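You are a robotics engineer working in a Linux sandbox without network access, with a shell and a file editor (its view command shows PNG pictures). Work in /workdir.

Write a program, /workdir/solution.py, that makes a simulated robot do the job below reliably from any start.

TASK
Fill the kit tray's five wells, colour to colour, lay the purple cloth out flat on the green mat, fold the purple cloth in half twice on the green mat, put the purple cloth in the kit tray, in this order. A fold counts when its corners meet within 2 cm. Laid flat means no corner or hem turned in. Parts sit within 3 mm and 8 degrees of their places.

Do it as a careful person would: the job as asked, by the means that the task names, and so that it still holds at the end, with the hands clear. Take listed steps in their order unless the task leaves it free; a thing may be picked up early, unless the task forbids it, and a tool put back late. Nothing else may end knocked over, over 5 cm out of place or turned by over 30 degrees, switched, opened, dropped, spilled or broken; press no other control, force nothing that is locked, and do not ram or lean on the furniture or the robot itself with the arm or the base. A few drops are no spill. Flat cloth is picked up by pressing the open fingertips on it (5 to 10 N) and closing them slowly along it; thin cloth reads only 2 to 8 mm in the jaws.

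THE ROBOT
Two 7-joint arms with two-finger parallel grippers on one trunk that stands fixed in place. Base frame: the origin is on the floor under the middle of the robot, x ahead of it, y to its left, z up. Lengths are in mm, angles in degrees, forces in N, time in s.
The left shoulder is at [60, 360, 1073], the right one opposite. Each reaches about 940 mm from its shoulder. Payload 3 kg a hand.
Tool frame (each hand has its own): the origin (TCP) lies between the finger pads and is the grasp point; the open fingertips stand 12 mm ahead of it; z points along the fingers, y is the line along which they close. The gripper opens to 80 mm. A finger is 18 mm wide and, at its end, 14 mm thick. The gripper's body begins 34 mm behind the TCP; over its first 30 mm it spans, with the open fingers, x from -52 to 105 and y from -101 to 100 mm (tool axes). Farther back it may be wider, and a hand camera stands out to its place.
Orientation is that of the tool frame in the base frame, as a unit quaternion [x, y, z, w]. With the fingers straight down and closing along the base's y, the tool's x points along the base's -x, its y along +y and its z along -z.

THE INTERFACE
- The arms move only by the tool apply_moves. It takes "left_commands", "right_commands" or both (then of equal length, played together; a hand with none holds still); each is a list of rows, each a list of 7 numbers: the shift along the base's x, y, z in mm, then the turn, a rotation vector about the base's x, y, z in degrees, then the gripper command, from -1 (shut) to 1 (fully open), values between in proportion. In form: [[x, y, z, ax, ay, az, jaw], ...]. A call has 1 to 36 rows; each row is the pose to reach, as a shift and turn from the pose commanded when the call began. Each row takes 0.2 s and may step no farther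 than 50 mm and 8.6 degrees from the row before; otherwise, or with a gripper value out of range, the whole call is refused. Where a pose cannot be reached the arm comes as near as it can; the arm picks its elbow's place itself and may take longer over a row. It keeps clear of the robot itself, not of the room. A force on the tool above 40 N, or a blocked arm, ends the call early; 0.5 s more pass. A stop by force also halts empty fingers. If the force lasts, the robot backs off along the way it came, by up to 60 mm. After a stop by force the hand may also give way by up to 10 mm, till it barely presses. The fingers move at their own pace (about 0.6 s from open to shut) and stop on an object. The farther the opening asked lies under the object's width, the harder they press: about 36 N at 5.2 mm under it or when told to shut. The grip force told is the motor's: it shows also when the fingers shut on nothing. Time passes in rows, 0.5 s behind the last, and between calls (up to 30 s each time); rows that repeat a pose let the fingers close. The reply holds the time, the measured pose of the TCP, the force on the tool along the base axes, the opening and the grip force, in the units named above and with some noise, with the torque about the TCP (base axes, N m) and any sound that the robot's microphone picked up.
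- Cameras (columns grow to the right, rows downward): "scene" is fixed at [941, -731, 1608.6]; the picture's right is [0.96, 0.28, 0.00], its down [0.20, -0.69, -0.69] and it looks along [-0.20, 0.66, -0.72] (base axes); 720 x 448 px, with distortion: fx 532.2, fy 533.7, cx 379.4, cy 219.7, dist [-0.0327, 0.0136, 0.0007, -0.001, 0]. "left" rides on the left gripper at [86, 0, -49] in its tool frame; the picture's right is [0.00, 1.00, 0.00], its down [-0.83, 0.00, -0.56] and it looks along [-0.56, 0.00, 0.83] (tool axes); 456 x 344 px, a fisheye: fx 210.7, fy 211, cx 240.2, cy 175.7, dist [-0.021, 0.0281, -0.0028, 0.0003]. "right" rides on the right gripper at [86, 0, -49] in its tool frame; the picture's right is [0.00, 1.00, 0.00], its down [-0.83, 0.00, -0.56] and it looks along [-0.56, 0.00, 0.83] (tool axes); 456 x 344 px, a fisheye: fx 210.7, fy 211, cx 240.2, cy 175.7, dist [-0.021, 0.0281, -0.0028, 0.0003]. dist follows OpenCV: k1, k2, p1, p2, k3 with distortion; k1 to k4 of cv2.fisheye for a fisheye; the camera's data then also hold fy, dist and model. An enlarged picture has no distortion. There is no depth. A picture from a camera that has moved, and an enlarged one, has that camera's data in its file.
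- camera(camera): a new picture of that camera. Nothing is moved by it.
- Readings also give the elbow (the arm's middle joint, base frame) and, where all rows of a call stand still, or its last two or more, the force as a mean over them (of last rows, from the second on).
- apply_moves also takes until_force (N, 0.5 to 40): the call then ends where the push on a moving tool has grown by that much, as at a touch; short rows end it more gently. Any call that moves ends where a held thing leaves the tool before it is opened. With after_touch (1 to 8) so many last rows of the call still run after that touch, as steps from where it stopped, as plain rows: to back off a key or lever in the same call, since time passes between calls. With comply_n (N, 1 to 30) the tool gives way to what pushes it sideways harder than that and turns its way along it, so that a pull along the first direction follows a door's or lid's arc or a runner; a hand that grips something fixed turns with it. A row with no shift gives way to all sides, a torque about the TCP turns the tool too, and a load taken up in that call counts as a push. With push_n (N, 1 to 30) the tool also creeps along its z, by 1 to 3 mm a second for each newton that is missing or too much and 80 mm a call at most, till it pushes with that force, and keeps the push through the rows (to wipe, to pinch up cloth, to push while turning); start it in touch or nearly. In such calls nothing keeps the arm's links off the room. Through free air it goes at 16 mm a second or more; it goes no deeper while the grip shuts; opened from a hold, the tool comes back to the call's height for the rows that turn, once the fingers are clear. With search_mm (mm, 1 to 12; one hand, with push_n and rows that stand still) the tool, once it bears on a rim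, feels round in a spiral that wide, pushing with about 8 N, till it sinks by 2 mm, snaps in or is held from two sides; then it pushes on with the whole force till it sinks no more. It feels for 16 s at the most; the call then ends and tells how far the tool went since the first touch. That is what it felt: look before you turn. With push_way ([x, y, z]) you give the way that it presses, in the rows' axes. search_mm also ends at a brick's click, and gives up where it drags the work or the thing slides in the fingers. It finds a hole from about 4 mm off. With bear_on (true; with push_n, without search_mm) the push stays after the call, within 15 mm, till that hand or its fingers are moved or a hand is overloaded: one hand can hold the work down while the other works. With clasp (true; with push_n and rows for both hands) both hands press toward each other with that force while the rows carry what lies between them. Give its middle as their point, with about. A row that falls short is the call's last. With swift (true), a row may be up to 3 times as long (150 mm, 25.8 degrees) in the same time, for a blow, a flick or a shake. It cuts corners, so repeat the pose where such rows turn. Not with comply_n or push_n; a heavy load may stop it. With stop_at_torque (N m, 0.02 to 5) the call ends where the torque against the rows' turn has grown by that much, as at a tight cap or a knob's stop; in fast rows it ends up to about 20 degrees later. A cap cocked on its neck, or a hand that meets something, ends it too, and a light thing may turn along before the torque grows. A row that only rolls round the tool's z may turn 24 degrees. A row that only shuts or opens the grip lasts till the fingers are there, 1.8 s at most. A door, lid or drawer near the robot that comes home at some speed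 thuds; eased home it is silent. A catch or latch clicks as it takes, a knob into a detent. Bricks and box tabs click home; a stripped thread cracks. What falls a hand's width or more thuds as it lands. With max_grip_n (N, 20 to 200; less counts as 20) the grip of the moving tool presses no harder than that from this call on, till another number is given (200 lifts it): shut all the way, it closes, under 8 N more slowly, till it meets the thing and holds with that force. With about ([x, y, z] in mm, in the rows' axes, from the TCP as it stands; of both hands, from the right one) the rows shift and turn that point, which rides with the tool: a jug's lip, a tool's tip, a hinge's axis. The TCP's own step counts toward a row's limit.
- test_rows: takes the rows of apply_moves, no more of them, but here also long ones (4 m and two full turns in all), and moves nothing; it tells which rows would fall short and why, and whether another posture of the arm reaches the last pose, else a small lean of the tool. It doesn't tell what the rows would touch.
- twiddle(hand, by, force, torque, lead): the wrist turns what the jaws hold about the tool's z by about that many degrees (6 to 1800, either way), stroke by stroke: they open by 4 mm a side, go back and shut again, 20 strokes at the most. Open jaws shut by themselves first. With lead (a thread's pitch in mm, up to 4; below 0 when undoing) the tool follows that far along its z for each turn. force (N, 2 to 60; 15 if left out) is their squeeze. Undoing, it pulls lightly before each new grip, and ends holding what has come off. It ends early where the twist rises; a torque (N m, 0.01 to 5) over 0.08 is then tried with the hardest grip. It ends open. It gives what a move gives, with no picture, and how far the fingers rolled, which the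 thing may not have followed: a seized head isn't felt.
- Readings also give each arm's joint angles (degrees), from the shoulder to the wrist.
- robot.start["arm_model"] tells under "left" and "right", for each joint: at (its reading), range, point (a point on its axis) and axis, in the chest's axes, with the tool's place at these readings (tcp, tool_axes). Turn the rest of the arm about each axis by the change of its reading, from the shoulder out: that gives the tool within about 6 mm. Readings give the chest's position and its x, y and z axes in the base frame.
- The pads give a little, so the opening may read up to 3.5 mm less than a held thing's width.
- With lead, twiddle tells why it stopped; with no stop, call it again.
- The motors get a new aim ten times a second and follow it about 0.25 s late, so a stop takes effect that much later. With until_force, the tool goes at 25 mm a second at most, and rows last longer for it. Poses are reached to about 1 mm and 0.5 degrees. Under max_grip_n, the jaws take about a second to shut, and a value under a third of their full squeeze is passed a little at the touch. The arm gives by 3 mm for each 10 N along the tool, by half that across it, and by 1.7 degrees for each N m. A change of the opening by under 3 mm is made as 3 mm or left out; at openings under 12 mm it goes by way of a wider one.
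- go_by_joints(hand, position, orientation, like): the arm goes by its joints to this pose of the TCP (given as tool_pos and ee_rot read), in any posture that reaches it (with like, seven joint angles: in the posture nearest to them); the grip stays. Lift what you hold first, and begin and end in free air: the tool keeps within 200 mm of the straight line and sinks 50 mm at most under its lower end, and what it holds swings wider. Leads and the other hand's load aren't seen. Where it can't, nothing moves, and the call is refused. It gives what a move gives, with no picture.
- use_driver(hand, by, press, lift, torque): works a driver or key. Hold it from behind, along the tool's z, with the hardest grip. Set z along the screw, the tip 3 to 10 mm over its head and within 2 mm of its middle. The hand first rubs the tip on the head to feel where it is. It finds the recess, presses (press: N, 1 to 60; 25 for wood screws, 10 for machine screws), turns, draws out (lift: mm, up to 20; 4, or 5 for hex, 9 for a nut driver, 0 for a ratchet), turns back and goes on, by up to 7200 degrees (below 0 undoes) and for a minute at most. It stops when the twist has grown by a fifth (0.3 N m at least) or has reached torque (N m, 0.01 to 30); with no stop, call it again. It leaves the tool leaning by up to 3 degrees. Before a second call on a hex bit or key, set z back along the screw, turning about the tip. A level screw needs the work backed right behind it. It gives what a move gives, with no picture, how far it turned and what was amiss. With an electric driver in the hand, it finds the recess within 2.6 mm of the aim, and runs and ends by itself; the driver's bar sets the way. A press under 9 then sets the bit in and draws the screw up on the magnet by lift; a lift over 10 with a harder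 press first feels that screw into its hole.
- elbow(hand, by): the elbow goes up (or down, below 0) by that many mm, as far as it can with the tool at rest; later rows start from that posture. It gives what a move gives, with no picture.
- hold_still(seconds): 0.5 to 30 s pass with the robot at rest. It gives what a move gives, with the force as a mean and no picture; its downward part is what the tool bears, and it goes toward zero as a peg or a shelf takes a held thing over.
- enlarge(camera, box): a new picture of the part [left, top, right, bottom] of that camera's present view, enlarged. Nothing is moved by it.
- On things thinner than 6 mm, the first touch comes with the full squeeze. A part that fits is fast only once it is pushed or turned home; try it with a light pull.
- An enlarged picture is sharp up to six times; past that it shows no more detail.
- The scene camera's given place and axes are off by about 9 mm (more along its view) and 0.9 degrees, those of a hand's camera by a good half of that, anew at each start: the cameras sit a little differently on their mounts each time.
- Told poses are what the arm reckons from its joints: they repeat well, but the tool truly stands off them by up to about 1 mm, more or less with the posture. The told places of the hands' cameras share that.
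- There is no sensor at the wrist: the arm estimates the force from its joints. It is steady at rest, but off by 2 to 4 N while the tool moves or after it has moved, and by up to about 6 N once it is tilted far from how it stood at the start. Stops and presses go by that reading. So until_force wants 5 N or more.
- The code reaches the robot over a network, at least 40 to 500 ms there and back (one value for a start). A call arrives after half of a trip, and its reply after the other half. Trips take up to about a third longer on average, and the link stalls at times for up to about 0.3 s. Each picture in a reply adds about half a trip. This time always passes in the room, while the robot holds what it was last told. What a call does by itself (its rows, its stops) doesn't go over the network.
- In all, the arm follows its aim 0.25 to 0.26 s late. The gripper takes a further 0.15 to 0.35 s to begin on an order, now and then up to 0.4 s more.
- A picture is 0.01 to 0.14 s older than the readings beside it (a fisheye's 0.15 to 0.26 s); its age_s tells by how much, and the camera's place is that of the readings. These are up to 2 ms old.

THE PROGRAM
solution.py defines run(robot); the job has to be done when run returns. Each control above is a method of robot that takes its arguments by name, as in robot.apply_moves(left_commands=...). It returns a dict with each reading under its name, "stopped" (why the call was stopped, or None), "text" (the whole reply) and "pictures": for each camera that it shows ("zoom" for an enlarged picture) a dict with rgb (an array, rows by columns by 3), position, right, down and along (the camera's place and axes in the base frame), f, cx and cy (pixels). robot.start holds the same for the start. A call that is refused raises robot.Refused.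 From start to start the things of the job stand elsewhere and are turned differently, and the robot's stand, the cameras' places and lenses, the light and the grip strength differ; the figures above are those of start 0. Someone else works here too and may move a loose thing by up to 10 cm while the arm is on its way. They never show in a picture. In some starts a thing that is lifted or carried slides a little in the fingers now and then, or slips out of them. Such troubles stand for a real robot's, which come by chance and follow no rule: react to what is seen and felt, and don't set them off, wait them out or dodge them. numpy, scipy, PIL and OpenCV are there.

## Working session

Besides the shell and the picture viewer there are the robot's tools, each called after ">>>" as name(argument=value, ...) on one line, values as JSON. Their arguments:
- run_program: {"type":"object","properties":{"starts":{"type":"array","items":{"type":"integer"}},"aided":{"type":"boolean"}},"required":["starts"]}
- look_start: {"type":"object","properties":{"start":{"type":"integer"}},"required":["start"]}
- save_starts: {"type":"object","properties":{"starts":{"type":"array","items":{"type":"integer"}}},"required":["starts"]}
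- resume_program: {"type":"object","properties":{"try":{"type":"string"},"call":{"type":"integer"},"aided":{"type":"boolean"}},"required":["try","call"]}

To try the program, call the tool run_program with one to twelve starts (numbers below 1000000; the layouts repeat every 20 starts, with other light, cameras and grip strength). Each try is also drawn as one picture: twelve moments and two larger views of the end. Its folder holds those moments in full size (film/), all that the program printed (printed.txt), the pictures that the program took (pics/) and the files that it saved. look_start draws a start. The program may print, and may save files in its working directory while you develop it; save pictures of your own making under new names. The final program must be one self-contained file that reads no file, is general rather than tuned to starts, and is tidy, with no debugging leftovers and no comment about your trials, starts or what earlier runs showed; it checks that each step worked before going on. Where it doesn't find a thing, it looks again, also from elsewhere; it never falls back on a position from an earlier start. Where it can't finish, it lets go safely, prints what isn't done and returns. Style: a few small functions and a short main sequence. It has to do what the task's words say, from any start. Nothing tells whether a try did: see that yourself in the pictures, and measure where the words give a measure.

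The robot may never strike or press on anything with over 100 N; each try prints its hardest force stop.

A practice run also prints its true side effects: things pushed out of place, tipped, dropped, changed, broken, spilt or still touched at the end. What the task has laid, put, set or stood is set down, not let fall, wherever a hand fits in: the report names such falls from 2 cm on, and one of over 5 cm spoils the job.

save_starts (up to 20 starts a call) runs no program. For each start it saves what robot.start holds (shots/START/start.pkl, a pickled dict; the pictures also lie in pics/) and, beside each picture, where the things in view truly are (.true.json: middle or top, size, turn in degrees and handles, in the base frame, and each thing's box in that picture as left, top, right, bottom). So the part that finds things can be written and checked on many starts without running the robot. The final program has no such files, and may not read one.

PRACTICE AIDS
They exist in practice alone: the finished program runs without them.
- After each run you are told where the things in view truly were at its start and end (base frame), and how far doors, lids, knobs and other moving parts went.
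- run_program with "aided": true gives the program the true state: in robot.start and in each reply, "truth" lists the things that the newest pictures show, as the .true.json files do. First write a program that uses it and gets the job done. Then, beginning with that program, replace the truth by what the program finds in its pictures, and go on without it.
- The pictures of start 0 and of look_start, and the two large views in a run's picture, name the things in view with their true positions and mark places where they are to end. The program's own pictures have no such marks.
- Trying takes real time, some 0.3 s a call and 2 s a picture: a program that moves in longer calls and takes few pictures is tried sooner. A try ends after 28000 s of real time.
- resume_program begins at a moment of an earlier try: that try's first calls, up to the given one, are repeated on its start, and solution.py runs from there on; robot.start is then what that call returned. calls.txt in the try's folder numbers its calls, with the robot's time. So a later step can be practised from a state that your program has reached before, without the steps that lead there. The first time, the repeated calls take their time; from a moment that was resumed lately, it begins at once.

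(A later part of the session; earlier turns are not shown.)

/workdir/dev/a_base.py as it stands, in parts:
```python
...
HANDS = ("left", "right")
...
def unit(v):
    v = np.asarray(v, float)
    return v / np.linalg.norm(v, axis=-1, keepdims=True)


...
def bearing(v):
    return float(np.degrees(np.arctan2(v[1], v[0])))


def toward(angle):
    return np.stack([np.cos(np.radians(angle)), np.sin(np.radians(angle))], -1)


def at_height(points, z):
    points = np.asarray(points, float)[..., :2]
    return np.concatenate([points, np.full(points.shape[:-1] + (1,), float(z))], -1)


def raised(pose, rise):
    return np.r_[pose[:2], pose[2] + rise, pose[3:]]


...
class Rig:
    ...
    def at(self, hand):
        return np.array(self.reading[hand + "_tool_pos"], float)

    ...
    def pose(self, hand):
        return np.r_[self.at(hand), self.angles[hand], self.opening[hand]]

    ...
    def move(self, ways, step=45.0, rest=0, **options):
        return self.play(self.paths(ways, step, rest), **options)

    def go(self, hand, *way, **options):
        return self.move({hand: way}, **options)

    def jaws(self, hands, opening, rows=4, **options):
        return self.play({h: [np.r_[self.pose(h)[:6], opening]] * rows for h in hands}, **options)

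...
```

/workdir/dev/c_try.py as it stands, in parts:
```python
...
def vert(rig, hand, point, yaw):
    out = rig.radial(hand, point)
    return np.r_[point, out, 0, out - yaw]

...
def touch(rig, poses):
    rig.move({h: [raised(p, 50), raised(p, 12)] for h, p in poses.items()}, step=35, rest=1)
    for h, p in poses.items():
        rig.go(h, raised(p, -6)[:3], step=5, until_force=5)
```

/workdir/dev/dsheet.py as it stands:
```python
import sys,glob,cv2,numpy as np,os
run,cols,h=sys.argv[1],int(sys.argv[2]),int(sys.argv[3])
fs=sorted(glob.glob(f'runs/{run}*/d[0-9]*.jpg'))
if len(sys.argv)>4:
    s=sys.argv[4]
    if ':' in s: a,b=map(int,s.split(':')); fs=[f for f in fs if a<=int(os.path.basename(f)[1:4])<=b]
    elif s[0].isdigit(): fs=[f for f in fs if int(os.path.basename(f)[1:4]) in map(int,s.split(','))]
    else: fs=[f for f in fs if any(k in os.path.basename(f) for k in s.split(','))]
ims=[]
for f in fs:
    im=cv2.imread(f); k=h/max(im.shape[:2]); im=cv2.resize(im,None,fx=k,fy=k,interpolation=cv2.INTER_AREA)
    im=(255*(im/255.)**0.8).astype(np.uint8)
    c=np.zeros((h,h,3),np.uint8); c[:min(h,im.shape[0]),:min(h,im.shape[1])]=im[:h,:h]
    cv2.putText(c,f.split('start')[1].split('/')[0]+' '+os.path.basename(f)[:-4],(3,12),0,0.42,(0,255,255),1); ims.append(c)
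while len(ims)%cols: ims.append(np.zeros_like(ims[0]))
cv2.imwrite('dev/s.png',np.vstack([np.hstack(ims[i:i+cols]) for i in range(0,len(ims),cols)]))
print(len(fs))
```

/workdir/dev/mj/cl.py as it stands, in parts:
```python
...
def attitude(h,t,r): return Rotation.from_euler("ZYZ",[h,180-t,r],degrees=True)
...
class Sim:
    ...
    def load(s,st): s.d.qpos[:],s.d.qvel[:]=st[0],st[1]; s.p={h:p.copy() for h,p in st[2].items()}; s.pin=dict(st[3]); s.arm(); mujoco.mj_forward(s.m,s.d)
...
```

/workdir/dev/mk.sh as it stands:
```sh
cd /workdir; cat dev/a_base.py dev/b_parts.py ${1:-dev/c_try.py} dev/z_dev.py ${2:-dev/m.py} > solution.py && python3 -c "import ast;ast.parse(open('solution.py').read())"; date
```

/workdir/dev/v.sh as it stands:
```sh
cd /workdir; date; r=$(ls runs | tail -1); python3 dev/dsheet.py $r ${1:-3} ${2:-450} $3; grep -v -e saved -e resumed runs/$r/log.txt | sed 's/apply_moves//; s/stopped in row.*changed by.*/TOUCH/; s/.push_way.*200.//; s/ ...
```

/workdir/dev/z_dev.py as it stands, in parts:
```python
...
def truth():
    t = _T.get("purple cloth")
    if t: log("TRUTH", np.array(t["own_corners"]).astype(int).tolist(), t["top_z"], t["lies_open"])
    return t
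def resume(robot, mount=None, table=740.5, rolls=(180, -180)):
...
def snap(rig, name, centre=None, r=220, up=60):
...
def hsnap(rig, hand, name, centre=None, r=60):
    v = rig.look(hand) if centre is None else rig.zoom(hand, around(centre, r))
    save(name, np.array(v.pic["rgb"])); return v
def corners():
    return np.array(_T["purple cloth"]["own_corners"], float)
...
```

>>> resume_program(try="037_start0", call=316, aided=true)

```text
start 0: the program ran to its end; ended at 552 s after 21 calls; force stops 0; side effects: kit cloth is still touched; picture: runs/039_start0/film.png
truly, at the start (base frame, mm): air bulb middle [661.0, -312.0, 784.0], turned -93.0 degrees; pocket spray middle [574.0, -82.0, 790.0], turned -85.0 degrees; gel pot middle [602.0, -9.0, 763.0], turned -107.0 degrees; key brush middle [567.0, -243.0, 781.0], turned -90.0 degrees; lens pen middle [606.0, -135.0, 773.0], turned -105.0 degrees; purple cloth middle [796.0, -354.0, 760.0], its own corners [[742.0, -428.0, 742.0], [810.0, -381.0, 741.0], [921.0, -359.0, 741.0], [690.0, -273.0, 741.0]], 31% lying open; green mat top [885.0, 360.0, 740.0], turned -90.0 degrees; kit tray top [745.0, -110.0, 744.0], turned -90.0 degrees; kit tray middle [776.0, -110.0, 753.0], turned -90.0 degrees; portable drive middle [660.0, -510.0, 748.0], turned -86.0 degrees
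truly, at the end (base frame, mm): air bulb middle [871.0, -35.0, 788.0], turned -46.0 degrees; pocket spray middle [871.0, -82.0, 794.0], turned -65.0 degrees; gel pot middle [872.0, -123.0, 767.0], turned -28.0 degrees; key brush middle [871.0, -164.0, 785.0], turned -50.0 degrees; lens pen middle [871.0, -196.0, 777.0], turned -117.0 degrees; purple cloth middle [654.0, 212.0, 752.0], its own corners [[654.0, 297.0, 851.0], [560.0, 100.0, 750.0], [545.0, 89.0, 741.0], [633.0, 370.0, 744.0]], 47% lying open; green mat top [885.0, 360.0, 740.0], turned -90.0 degrees; kit tray top [745.0, -110.0, 744.0], turned -90.0 degrees; blue t-shirt middle [802.0, 553.0, 784.0], its own corners (two of the hem, then the upper outer ends) [[902.0, 510.0, 742.0], [870.0, 529.0, 741.0], [900.0, 594.0, 772.0], [900.0, 579.0, 744.0]], the middle of its top edge [736.0, 574.0, 813.0], 13% lying open; kit tray middle [776.0, -110.0, 753.0], turned -90.0 degrees; portable drive middle [660.0, -510.0, 748.0], turned -86.0 degrees
```

```bash
cd /workdir && sh dev/v.sh 3 450 1:99 200
```

```text
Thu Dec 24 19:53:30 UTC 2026
5
TRUTH [[551,356,748],[553,73,750],[542,58,741],[529,352,745]] 762 0.47
#3   r:[520,-197,949] w80.0  
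#4   r:[520,-199,949] w80.0  
#5   l:[634,199,856] w79.8  
#6   l:[635,200,767] w79.8  
#7  {'until_force': 5} l:[635,200,754] w79.8 TOUCH
#8  {'push_n': 4,'push_way': [0,0,-1]} l:[674,180,754] w79.8  
TRUTH [[592,339,749],[590,55,750],[578,40,741],[568,332,744]] 762 0.48
TRUTH [[592,339,750],[590,55,750],[578,40,741],[568,332,744]] 762 0.48
#11  {'push_n': 4,'push_way': [0,0,-1]} l:[675,179,754] w79.8  
#12   l:[559,400,948] w79.8  
TRUTH [[649,357,750],[556,86,750],[540,75,741],[623,357,744]] 762 0.48
#14   l:[685,321,855] w43.8  
#15   l:[686,322,767] w43.8  
#16  {'until_force': 5} l:[686,321,755] w43.8 TOUCH
#17  {'push_n': 8, l:[687,320,754] w4.1  
#19   l:[685,301,820] w2.5  
TRUTH [[654,297,851],[560,100,750],[545,89,741],[633,370,744]] 851 0.47
```

View /workdir/dev/s.png

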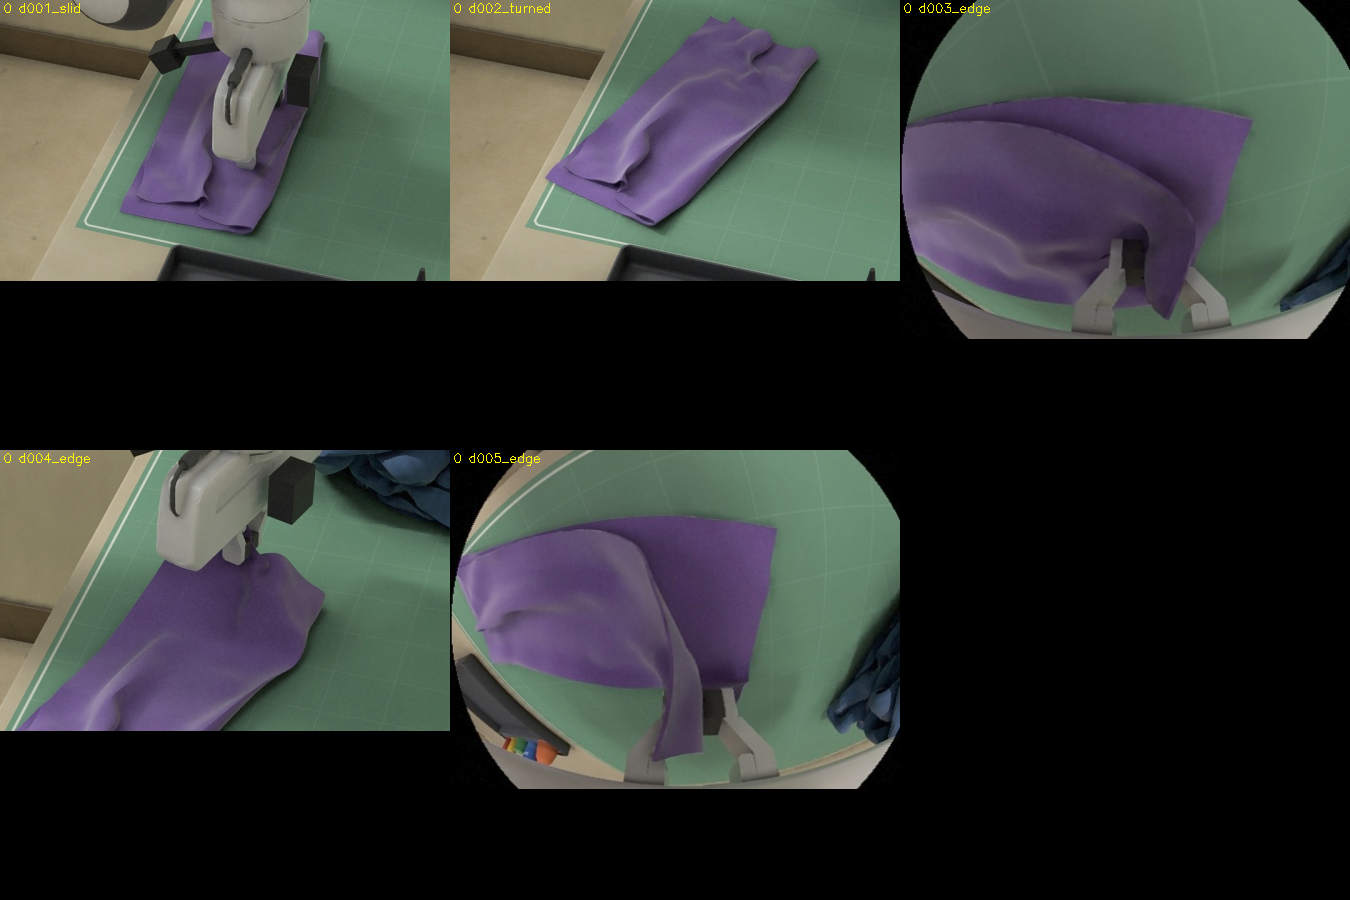

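```bash
cd /workdir && python3 - <<'EOF'
import pickle, numpy as np
np.set_printoptions(precision=2, suppress=True, linewidth=200)
s=pickle.load(open('shots/0/start.pkl','rb'))
for h in ("left","right"):
    m=s['arm_model'][h]
    for k,v in m.items(): print(h,k,v)
print([k for k in s]); print(s['text'][-1500:])
EOF
grep -h "joints allow" -r runs/032_start0/*.txt | head -2
```

```text
left at [19.07, 12.36, 5.36, 116.76, -1.47, 50.96, 25.23]
left range [[-164.0, 164.0], [-99.0, 99.0], [-164.0, 164.0], [6.0, 174.0], [-164.0, 164.0], [-33.0, 179.0], [-209.0, 119.0]]
left point [[60.0, 360.0, 0.0], [60.0, 360.0, 0.0], [123.9, 337.9, 308.7], [197.2, 304.4, 291.1], [514.8, 157.0, 113.1], [514.8, 157.0, 113.1], [594.4, 119.5, 6.1]]
left axis [[0.0, 0.0, -1.0], [0.3268, 0.9451, 0.0], [-0.2023, 0.07, -0.9768], [0.4116, 0.9111, -0.02], [-0.7023, 0.3311, 0.6302], [0.4264, 0.9045, 0.0], [0.0004, -0.0001, 1.0]]
left slides [False, False, False, False, False, False, False]
left tcp [594.4, 119.5, -93.9]
left tool_axes [[-1.0, 0.0002, 0.0004], [0.0002, 1.0, 0.0001], [-0.0004, 0.0001, -1.0]]
right at [4.91, -23.5, 4.58, 144.03, 2.12, 59.47, 8.08]
right range [[-164.0, 164.0], [-99.0, 99.0], [-164.0, 164.0], [6.0, 174.0], [-164.0, 164.0], [-33.0, 179.0], [-209.0, 119.0]]
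right point [[60.0, -360.0, 0.0], [60.0, -360.0, 0.0], [-65.6, -370.8, 289.8], [9.0, -357.8, 322.6], [377.5, -302.7, 198.2], [377.5, -302.7, 198.2], [464.5, -290.4, 91.1]]
right axis [[0.0, 0.0, 1.0], [-0.0855, 0.9963, 0.0], [-0.3973, -0.0341, 0.917], [-0.1583, 0.9869, -0.0319], [0.8525, 0.1203, -0.5087], [-0.1397, 0.9902, 0.0], [-0.0009, -0.0001, -1.0]]
right slides [False, False, False, False, False, False, False]
right tcp [464.4, -290.4, -8.9]
right tool_axes [[-1.0, 0.0008, 0.0009], [0.0008, 1.0, -0.0001], [-0.0009, -0.0001, -1.0]]
['stopped', 'text', 't', 'left_tool_pos', 'left_ee_rot', 'left_force', 'left_wrist_torque', 'left_width', 'left_finger_force', 'left_joint angles', 'left_elbow', 'right_tool_pos', 'right_ee_rot', 'right_force', 'right_wrist_torque', 'right_width', 'right_finger_force', 'right_joint angles', 'right_elbow', 'chest position', 'chest axes', 'pictures', 'arm_model']
t: 0.0
left_tool_pos: [594.5, 119.1, 979.2]
left_ee_rot: [0.0, 1.0, 0.0, 0.0]
left_force: [0.0, 0.0, 0.0]
left_wrist_torque: [0.0, 0.0, 0.0]
left_width: 80.0
left_finger_force: 0.0
left_joint angles: [19.1, 12.4, 5.4, 116.8, -1.5, 51.0, 25.2]
left_elbow: [196.9, 304.0, 1363.9]
right_tool_pos: [464.2, -290.5, 1064.2]
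right_ee_rot: [0.001, 1.0, 0.0, 0.0]
right_force: [0.0, 0.0, 0.0]
right_wrist_torque: [0.0, 0.0, 0.0]
right_width: 80.0
right_finger_force: 0.0
right_joint angles: [4.9, -23.5, 4.6, 144.0, 2.1, 59.5, 8.1]
right_elbow: [9.0, -358.0, 1396.1]
chest position: [0.2, 0.1, 1072.9]
chest axes: [[1.0, -0.0004, 0.0], [0.0004, 1.0, 0.0], [0.0, 0.0, 1.0]]
```

```bash
cd /workdir && cat > dev/kin.py <<'EOF'
import pickle, numpy as np
from scipy.spatial.transform import Rotation as R
from scipy.optimize import least_squares
np.set_printoptions(precision=0, suppress=True, linewidth=200)
S=pickle.load(open('/workdir/shots/0/start.pkl','rb'))
def att(h,t,r): return R.from_euler("ZYZ",[h,180-t,r],degrees=True).as_matrix()
def rot(a,t):
    K=np.array([[0,-a[2],a[1]],[a[2],0,-a[0]],[-a[1],a[0],0]]); return np.eye(3)+np.sin(t)*K+(1-np.cos(t))*K@K
class Arm:
    def __init__(s,h):
        m=S['arm_model'][h]; s.at=np.array(m['at']); s.rg=np.array(m['range']); s.P=np.array(m['point'])+[0,0,1073]; s.A=np.array(m['axis']); s.A/=np.linalg.norm(s.A,axis=1,keepdims=True)
        s.t=np.array(m['tcp'])+[0,0,1073]; s.T=np.array(m['tool_axes']).T
    def fk(s,q):
        M,b=np.eye(3),np.zeros(3); P,A=[],[]
        for p,a,d in zip(s.P,s.A,np.radians(q-s.at)):
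            P.append(M@p+b); A.append(M@a); r=rot(a,d); b=M@(p-r@p)+b; M=M@r
        return M@s.t+b,M@s.T,np.array(P),np.array(A)
    def ik(s,pose,q,n=60,pull=1.0):
        q=np.array(q,float); T=att(*pose[3:6])
        for i in range(n):
            t,M,P,A=s.fk(q); J=np.radians(np.vstack([np.cross(A,t-P).T,200*A.T]))
            e=np.r_[pose[:3]-t,200*R.from_matrix(T@M.T).as_rotvec()]
            Ji=J.T@np.linalg.inv(J@J.T+.05*np.eye(6)); g=np.exp(-(q-s.rg[:,0])/15)-np.exp(-(s.rg[:,1]-q)/15)
            N=np.linalg.svd(J)[2][-1]; dq=Ji@e+pull*N*np.clip(20*(N@g),-4,4)*(i<n-6)
            q=np.clip(q+dq*min(1,15/np.abs(dq).max()),s.rg[:,0],s.rg[:,1])
        return q,np.linalg.norm(e),s.margin(q)
    def margin(s,q): return min((q-s.rg[:,0]).min(),(s.rg[:,1]-q).min())
if __name__=="__main__":
    a=Arm("right")
    for y in (60,170,-170,-300):
      for h in (-25,0,25):
        for t in (45,60):
          for r in (-90,90):
            out=[]
            for seed in ([-30,50,70,120,-100,30,r/2],[80,50,-60,120,100,30,r/2]):
                q,e,m=a.ik(np.array([530,y,742,h,t,r]),seed)
                out.append(f"{q} e{a.fk(q)[2][3]} m={m:.0f}" if e<1 else "-")
            print(y,h,t,r,*out,sep="  ")
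EOF
python3 dev/kin.py
```

```text
60  -25  45  -90  [ 17.  55.  38. 105. -98.  67.  50.] e[ 329. -227. 1201.] m=44  [ 99.  68. -51. 111.   4.  18.   3.] e[  72.  -41. 1142.] m=31
60  -25  45  90  -  -
60  -25  60  -90  [  25.   57.   33.  103. -104.   79.   57.] e[ 315. -191. 1189.] m=42  [100.  70. -51. 108. -30.  26.  36.] e[  70.  -39. 1135.] m=29
60  -25  60  90  -  -
60  0  45  -90  [  12.   51.   36.  112. -117.   51.   44.] e[ 332. -254. 1219.] m=47  [100.  72. -44. 110.  73.  -4. -78.] e[  63.  -36. 1112.] m=27
60  0  45  90  -  [ 83.  66. -28.  92. 119. -20.  41.] e[ 138.  -49. 1133.] m=13
60  0  60  -90  [  23.   50.   27.  114. -126.   62.   58.] e[ 310. -212. 1222.] m=38  [  99.   82.  -42.   96.  107.  -20. -106.] e[  64.  -34. 1056.] m=13
60  0  60  90  -  [100.  83. -43.  95. 112. -19.  69.] e[  61.  -34. 1051.] m=14
60  25  45  -90  [   4.   52.   36.  113. -140.   35.   37.] e[ 345. -289. 1215.] m=24  [ 105.   77.  -55.  107.  144.   18. -162.] e[  40.  -35. 1096.] m=20
60  25  45  90  -  [104.  75. -54. 107. 145.  17.  15.] e[  48.  -35. 1105.] m=19
60  25  60  -90  [  25.   45.   18.  116. -155.   45.   67.] e[ 302. -217. 1240.] m=9  -
60  25  60  90  -  -
170  -25  45  -90  [ 34.  63.  31.  82. -87.  68.  42.] e[ 296. -149. 1153.] m=36  [ 88.  68. -41.  87. -13.  35.  15.] e[ 123.  -45. 1134.] m=31
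170  -25  45  90  -  -
170  -25  60  -90  [ 42.  66.  26.  79. -94.  78.  48.] e[ 273. -121. 1136.] m=33  [ 87.  70. -37.  83. -36.  45.  34.] e[ 124.  -43. 1120.] m=29
170  -25  60  90  -  -
170  0  45  -90  [  28.   58.   31.   94. -105.   52.   36.] e[ 312. -181. 1178.] m=41  [ 98.  74. -49. 100.  16.   7. -23.] e[  78.  -36. 1108.] m=25
170  0  45  90  -  -
170  0  60  -90  [  36.   58.   24.   95. -115.   61.   49.] e[ 290. -152. 1177.] m=41  [103.  81. -58. 100. -24.   7.  24.] e[  54.  -33. 1077.] m=18
170  0  60  90  -  -
170  25  45  -90  [  23.   57.   28.   96. -124.   32.   31.] e[ 325. -205. 1185.] m=40  [  94.   75.  -42.   87.  117.    1. -142.] e[  93.  -36. 1095.] m=24
170  25  45  90  -  [ 93.  74. -41.  86. 118.  -0.  35.] e[  98.  -37. 1099.] m=25
170  25  60  -90  [  37.   53.   15.   99. -141.   40.   58.] e[ 287. -162. 1199.] m=23  [ 109.   98.  -63.   84.  152.    4. -148.] e[ 30. -45. 991.] m=1
170  25  60  90  -  [109.  98. -63.  84. 152.   4.  32.] e[ 31. -45. 992.] m=1
-170  -25  45  -90  [ -17.   44.   43.  134. -120.   60.   57.] e[ 327. -381. 1259.] m=40  [ 96.  72. -46. 124. 110.  -1. -99.] e[  83.  -37. 1115.] m=27
-170  -25  45  90  -  [ 93.  69. -43. 121. 117.  -5.  70.] e[ 103.  -41. 1129.] m=28
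-170  -25  60  -90  [  -5.   44.   36.  135. -125.   75.   68.] e[ 331. -333. 1254.] m=39  [101.  82. -43. 125.  93. -13. -72.] e[  55.  -34. 1057.] m=17
-170  -25  60  90  -  [101.  84. -45. 118. 122. -12.  79.] e[  59.  -34. 1048.] m=15
-170  0  45  -90  [ -22.   42.   41.  136. -144.   47.   51.] e[ 319. -408. 1266.] m=20  [ 107.   82.  -57.  130.  152.   24. -151.] e[  31.  -35. 1075.] m=12
-170  0  45  90  -  [107.  81. -57. 129. 153.  23.  27.] e[  34.  -34. 1079.] m=11
-170  0  60  -90  [   7.   36.   19.  139. -151.   59.   75.] e[ 303. -305. 1284.] m=13  -
-170  0  60  90  -  -
-170  25  45  -90  [ -55.   70.   57.  135. -161.   39.    8.] e[ 294. -577. 1141.] m=3  [ 102.   75.  -59.  138.  159.   47. -186.] e[  61.  -36. 1115.] m=5
-170  25  45  90  -  [ 91.  60. -54. 136. 160.  41. -23.] e[ 120.  -61. 1189.] m=4
-170  25  60  -90  -  -
-170  25  60  90  -  -
-300  -25  45  -90  [ -34.   39.   40.  141. -136.   53.   58.] e[ 295. -452. 1280.] m=28  [  96.   81.  -54.  132.  145.   16. -134.] e[  92.  -35. 1074.] m=18
-300  -25  45  90  -  [ 96.  81. -54. 131. 145.  16.  45.] e[  94.  -35. 1076.] m=18
-300  -25  60  -90  [ -14.   37.   27.  143. -139.   67.   74.] e[ 309. -382. 1283.] m=25  -
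-300  -25  60  90  -  -
-300  0  45  -90  [ -58.   52.   51.  142. -160.   45.   36.] e[ 262. -564. 1229.] m=4  [  96.   79.  -57.  140.  162.   39. -172.] e[  93.  -35. 1088.] m=2
-300  0  45  90  -  [ 94.  75. -57. 140. 163.  38.   3.] e[ 108.  -39. 1109.] m=1
-300  0  60  -90  -  -
-300  0  60  90  -  -
-300  25  45  -90  [ -84.   82.   56.  137. -158.   29.  -23.] e[ 164. -670. 1073.] m=6  [  88.   75.  -60.  146.  158.   65. -197.] e[ 140.  -46. 1116.] m=6
-300  25  45  90  -  [ 55.  40. -42. 142. 151.  47. -53.] e[ 248. -185. 1275.] m=13
-300  25  60  -90  -  -
-300  25  60  90  -  [ 11.  32.  -8. 145. 156.  58. -84.] e[ 294. -328. 1298.] m=8
```

```bash
cd /workdir && cat > dev/k2.py <<'EOF'
from kin import *
a=Arm("right")
for y in (40,160,-160,-290):
  for h in (0,20):
    for t in (30,40,50):
        out=[]
        for r in (-90,90):
            q,e,m=a.ik(np.array([530,y,742,h,t,r]),[np.degrees(np.arctan2(y+360,470)),40,0,110,0,0,r],pull=0.3)
            out.append(f"{q} e{a.fk(q)[2][3]} m={m:.0f}" if e<1 else "-")
        print(y,h,t,*out,sep="  ")
EOF
cd dev; python3 k2.py
```

```text
40  0  30  [ 81.  53. -33. 119.  27.  -2. -54.] e[ 150.  -77. 1208.] m=31  [ 92.  61. -41. 113.  69.   7.  95.] e[ 101.  -51. 1169.] m=24
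40  0  40  [ 90.  61. -38. 119.  38.  -9. -55.] e[ 112.  -53. 1170.] m=24  [ 95.  66. -40. 112.  78.  -3.  91.] e[  87.  -42. 1142.] m=28
40  0  50  [ 97.  70. -41. 117.  50. -14. -57.] e[  75.  -37. 1121.] m=19  [ 91.  68. -34. 109.  78. -18.  91.] e[ 100.  -40. 1127.] m=15
40  20  30  [ 62.  47. -18. 123.  13. -14. -70.] e[ 214. -119. 1231.] m=19  [ 59.  47.  -9. 119.  40. -15.  83.] e[ 221. -122. 1229.] m=18
40  20  40  [ 69.  53. -23. 124.  14. -27. -65.] e[ 196.  -94. 1205.] m=6  [ 58.  51.  -8. 121.  32. -30.  91.] e[ 228. -115. 1210.] m=3
40  20  50  -  -
160  0  30  [ 87.  63. -38.  99.  21.  13. -40.] e[ 129.  -53. 1160.] m=36  [103.  82. -58.  94.  69.  30. 114.] e[  54.  -33. 1075.] m=5
160  0  40  [ 96.  71. -46. 101.  27.   8. -36.] e[  86.  -38. 1121.] m=28  [108.  89. -61.  95.  71.  23. 119.] e[  29.  -37. 1038.] m=0
160  0  50  [104.  81. -54. 101.  29.   6. -28.] e[  48.  -34. 1073.] m=18  -
160  20  30  [ 75.  56. -25. 104.  16.   0. -62.] e[ 175.  -76. 1185.] m=33  [ 84.  62. -32.  99.  53.   6.  91.] e[ 137.  -55. 1161.] m=28
160  20  40  [ 82.  62. -30. 105.  24. -11. -62.] e[ 147.  -57. 1159.] m=22  [ 83.  64. -28.  99.  59.  -9.  85.] e[ 138.  -51. 1146.] m=24
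160  20  50  [ 88.  69. -35. 104.  32. -20. -62.] e[ 121.  -43. 1122.] m=13  [ 80.  67. -23.  98.  54. -23.  89.] e[ 148.  -50. 1129.] m=10
-160  0  30  [ 50.  41. -19. 142.  13. -26. -65.] e[ 252. -173. 1259.] m=7  [ 37.  40.  -2. 140.  33. -29.  92.] e[ 276. -203. 1261.] m=4
-160  0  40  -  -
-160  0  50  -  -
-160  20  30  [ 27.  40.  -3. 143.   1. -32. -86.] e[ 298. -244. 1264.] m=1  [ 20.  40.   6. 143.  10. -33.  83.] e[ 307. -263. 1264.] m=0
-160  20  40  -  -
-160  20  50  -  -
-290  0  30  -  -
-290  0  40  -  -
-290  0  50  -  -
-290  20  30  -  -
-290  20  40  -  -
-290  20  50  -  -
```

```bash
cd /workdir && cat >> dev/c_try.py <<'EOF'

def jump(rig, hand, pose, like):
    rig.reading = rig.robot.go_by_joints(hand=hand, position=[float(v) for v in pose[:3]], orientation=attitude(*pose[3:6]).as_quat().tolist(), like=like)
    rig.angles[hand] = np.array(pose[3:6], float)

SKEW = {"left": -30.0, "right": 0.0}
EDGE_LIKE = {"left": [50, 45, -45, 140, 130, 50, -50], "right": [12, 51, 36, 112, -117, 51, 44]}
def flat_grip(hand, tips, dip, opening=0):
    "fingertips meet at tips; the pads' plane holds the y axis and dips ahead by dip"
    down = np.r_[np.cos(np.radians(dip)), 0, -np.sin(np.radians(dip))]
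    c, s = toward(SKEW[hand])
    z, x = c * down + [0, s, 0], s * down - [0, c, 0]
    h, t, r = Rotation.from_matrix(np.c_[x, np.cross(z, x), z]).as_euler("ZYZ", degrees=True)
    return np.r_[tips - 12 * z, h, 180 - t, r, opening]
def slide(rig, hand, shift, turn):
    q = rig.pose(hand); q[:2] += shift; q[5] -= turn
    rig.go(hand, q, step=8, push_n=4, push_way=[0, 0, -1])
EOF
cat > dev/m.py <<'EOF'
def run(robot):
    rig = resume(robot, {"right": [-0.85, 3.86, -9.58, -0.41, -0.13, -0.04]}, rolls=(180, -90))
    rig.opening = {"left": 80, "right": 80}
    truth()
    p = np.r_[vert(rig, "left", [752, 202, 754], -45), 80]
    jump(rig, "left", raised(p, 150), [20, 40, 0, 90, 0, 50, 30])
    touch(rig, {"left": p})
    slide(rig, "left", [-52, -27], 42)
    rig.go("left", rig.at("left") + [0, 0, 60])
    snap(rig, "turned", [700, 180], 170, 30)
    c = corners(); d = unit((c[3] - c[1])[:2]); tip = c[1][:2] + 400 * d
    a = np.r_[vert(rig, "left", at_height(tip - 85 * d, 757), bearing(d)), 0]
    rig.go("left", raised(a, 60), raised(a, 10), step=30); rig.go("left", a, step=5)
    rig.go("left", at_height(tip - 5 * d, 756), step=8)
    rig.go("left", rig.at("left") + [0, 0, 80], [650, 350, 950])
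    snap(rig, "ironed", [700, 180], 170, 30)
    c = corners(); mid = (c[0] + c[1])[:2] / 2; off = bearing(c[0] - c[1]) - 90
    p = np.r_[vert(rig, "left", at_height(mid + [45, 0], 754), 0), 80]
    rig.go("left", raised(p, 100)); touch(rig, {"left": p})
    slide(rig, "left", [506 - mid[0], 170 - mid[1]], -off)
    rig.go("left", rig.at("left") + [0, 0, 100], [560, 330, 900])
    snap(rig, "over", [640, 180], 170, 30)
    c = corners()
    tips = {"left": np.r_[526, c[0][1] - 24, 741], "right": np.r_[526, c[1][1] + 16, 741]}
    P = {h: flat_grip(h, tips[h], 45, 50) for h in HANDS}
    for h in HANDS: jump(rig, h, P[h] + [-40, 0, 110, 0, 0, 0, 0], EDGE_LIKE[h])
    rig.move({h: [P[h] + [-35, 0, 35, 0, 0, 0, 0], P[h]] for h in HANDS}, step=15, rest=1)
    hsnap(rig, "left", "at"); hsnap(rig, "right", "at")
    rig.jaws(HANDS, 0, rows=6, max_grip_n=200)
    hsnap(rig, "left", "shut"); hsnap(rig, "right", "shut"); truth()
EOF
sh dev/mk.sh
```

```text
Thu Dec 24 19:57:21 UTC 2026
```

>>> resume_program(try="034_start0", call=264, aided=true)

```text
start 0: the program ran to its end; ended at 461 s after 28 calls; force stops 0; side effects: kit cloth is still touched; picture: runs/040_start0/film.png
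truly, at the start (base frame, mm): air bulb middle [661.0, -312.0, 784.0], turned -93.0 degrees; pocket spray middle [574.0, -82.0, 790.0], turned -85.0 degrees; gel pot middle [602.0, -9.0, 763.0], turned -107.0 degrees; key brush middle [567.0, -243.0, 781.0], turned -90.0 degrees; lens pen middle [606.0, -135.0, 773.0], turned -105.0 degrees; purple cloth middle [796.0, -354.0, 760.0], its own corners [[742.0, -428.0, 742.0], [810.0, -381.0, 741.0], [921.0, -359.0, 741.0], [690.0, -273.0, 741.0]], 31% lying open; green mat top [885.0, 360.0, 740.0], turned -90.0 degrees; kit tray top [745.0, -110.0, 744.0], turned -90.0 degrees; kit tray middle [776.0, -110.0, 753.0], turned -90.0 degrees; portable drive middle [660.0, -510.0, 748.0], turned -86.0 degrees
truly, at the end (base frame, mm): air bulb middle [871.0, -35.0, 788.0], turned -46.0 degrees; pocket spray middle [871.0, -82.0, 794.0], turned -65.0 degrees; gel pot middle [872.0, -123.0, 767.0], turned -28.0 degrees; key brush middle [871.0, -164.0, 785.0], turned -50.0 degrees; lens pen middle [871.0, -196.0, 777.0], turned -117.0 degrees; purple cloth middle [649.0, 162.0, 741.0], its own corners [[514.0, 289.0, 758.0], [516.0, 15.0, 716.0], [792.0, 20.0, 746.0], [762.0, 277.0, 766.0]], 92% lying open; green mat top [885.0, 360.0, 740.0], turned -90.0 degrees; kit tray top [745.0, -110.0, 744.0], turned -90.0 degrees; kit tray middle [776.0, -110.0, 753.0], turned -90.0 degrees; blue t-shirt middle [804.0, 554.0, 786.0], its own corners (two of the hem, then the upper outer ends) [[902.0, 510.0, 742.0], [870.0, 529.0, 741.0], [901.0, 593.0, 770.0], [900.0, 579.0, 744.0]], the middle of its top edge [745.0, 575.0, 819.0], 12% lying open
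```

```bash
cd /workdir && Q=1 sh dev/v.sh 4 380 1:99 220
```

```text
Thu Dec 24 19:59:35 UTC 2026
7
TRUTH [[748,400,747],[548,190,743],[761,6,746],[919,210,766]] 766 0.94
#3o_by_joints {'hand': 'left','position': [752,202,904],'orientation': [0.38268343236508984,0.9238795325112867,1.0240114042153284e-17,6.037002170828117e-17],'like': [20,40,0,90,0,50,30]} l:[752,202,903] w79.0 q[-20,48,43
#4   l:[752,201,766] w79.0 q[-14,60,35,82,-41,50,-11] e[370,392,1170]  
#5  {'until_force': 5} l:[752,201,753] w79.0 q[-14,62,36,81,-42,50,-10] e[372,393,1159] TOUCH
#6  {'push_n': 4,'push_way': [0,0,-1]} l:[700,174,753] w79.0 q[-9,52,28,95,-36,40,34] e[357,370,1206]  
#7   l:[699,174,812] w79.0 q[-11,46,31,97,-32,45,32] e[339,374,1239]  
TRUTH [[623,355,746],[536,74,743],[806,-1,746],[857,247,766]] 766 0.94
#10   l:[814,223,767] w0.0 q[-4,67,24,61,-26,56,49] e[382,350,1125]  
#11   l:[812,223,757] w0.0 q[-4,68,23,61,-26,55,49] e[382,350,1120]  
#12   l:[850,244,756] w0.0 q[2,84,21,27,-22,69,41] e[380,316,1024]  {'left hand out of reach': 'row 8 (row 8: the arm is stretched; short by 8.0 mm and 0.0 degrees)'}
#13   l:[650,349,950] w0.0 q[-23,16,25,117,-9,47,35] e[222,392,1354]  
TRUTH [[623,355,746],[536,74,743],[806,-1,746],[858,247,766]] 766 0.94
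#15   l:[625,214,854] w79.6 q[-14,28,29,119,-22,38,29] e[275,375,1316]  
#16   l:[624,214,765] w79.6 q[-9,38,22,117,-29,29,34] e[318,372,1271]  
#17  {'until_force': 5} l:[625,213,753] w79.6 q[-8,40,21,115,-29,28,34] e[326,369,1262] TOUCH
#18  {'push_n': 4,'push_way': [0,0,-1]} l:[551,170,753] w79.8 q[0,33,17,128,-27,21,57] e[300,333,1292]  
#19   l:[559,329,898] w79.6 q[-20,8,23,137,-6,35,24] e[187,373,1374]  
TRUTH [[510,303,737],[512,14,724],[795,19,746],[768,272,766]] 766 0.94
#21o_by_joints {'hand': 'left','position': [478515307716504,285,858484692283496],'orientation': [-0.5609855267969308,0.7010573846499778,-0.43045933457687946,0.09229595564125725],'like': [50,45,-45,140,130,50,-50]} l:[478
#22o_by_joints {'hand': 'right','position': [477147186257615,30.0,859852813742385],'orientation': [-0.6532814824381882,0.6532814824381883,-0.2705980500730985,0.27059805007309856],'like': [12,51,36,112,-117,51,44]} l:[478
#23   l:[518,284,748] w49.7 q[47,37,-39,145,141,60,-37] e[261,217,1285] r:[517,29.3,749] w49.5 q[10,46,34,118,-119,49,46] e[322,-265,1241]  
#26  {'max_grip_n': 200} l:[519,285,751] w2.3 q[47,36,-39,145,142,61,-38] e[260,217,1286] r:[517,29.3,749] w0.0 q[10,46,34,118,-118,49,47] e[322,-265,1241]  
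TRUTH [[514,289,758],[516,15,715],[792,20,746],[762,277,766]] 766 0.92
```

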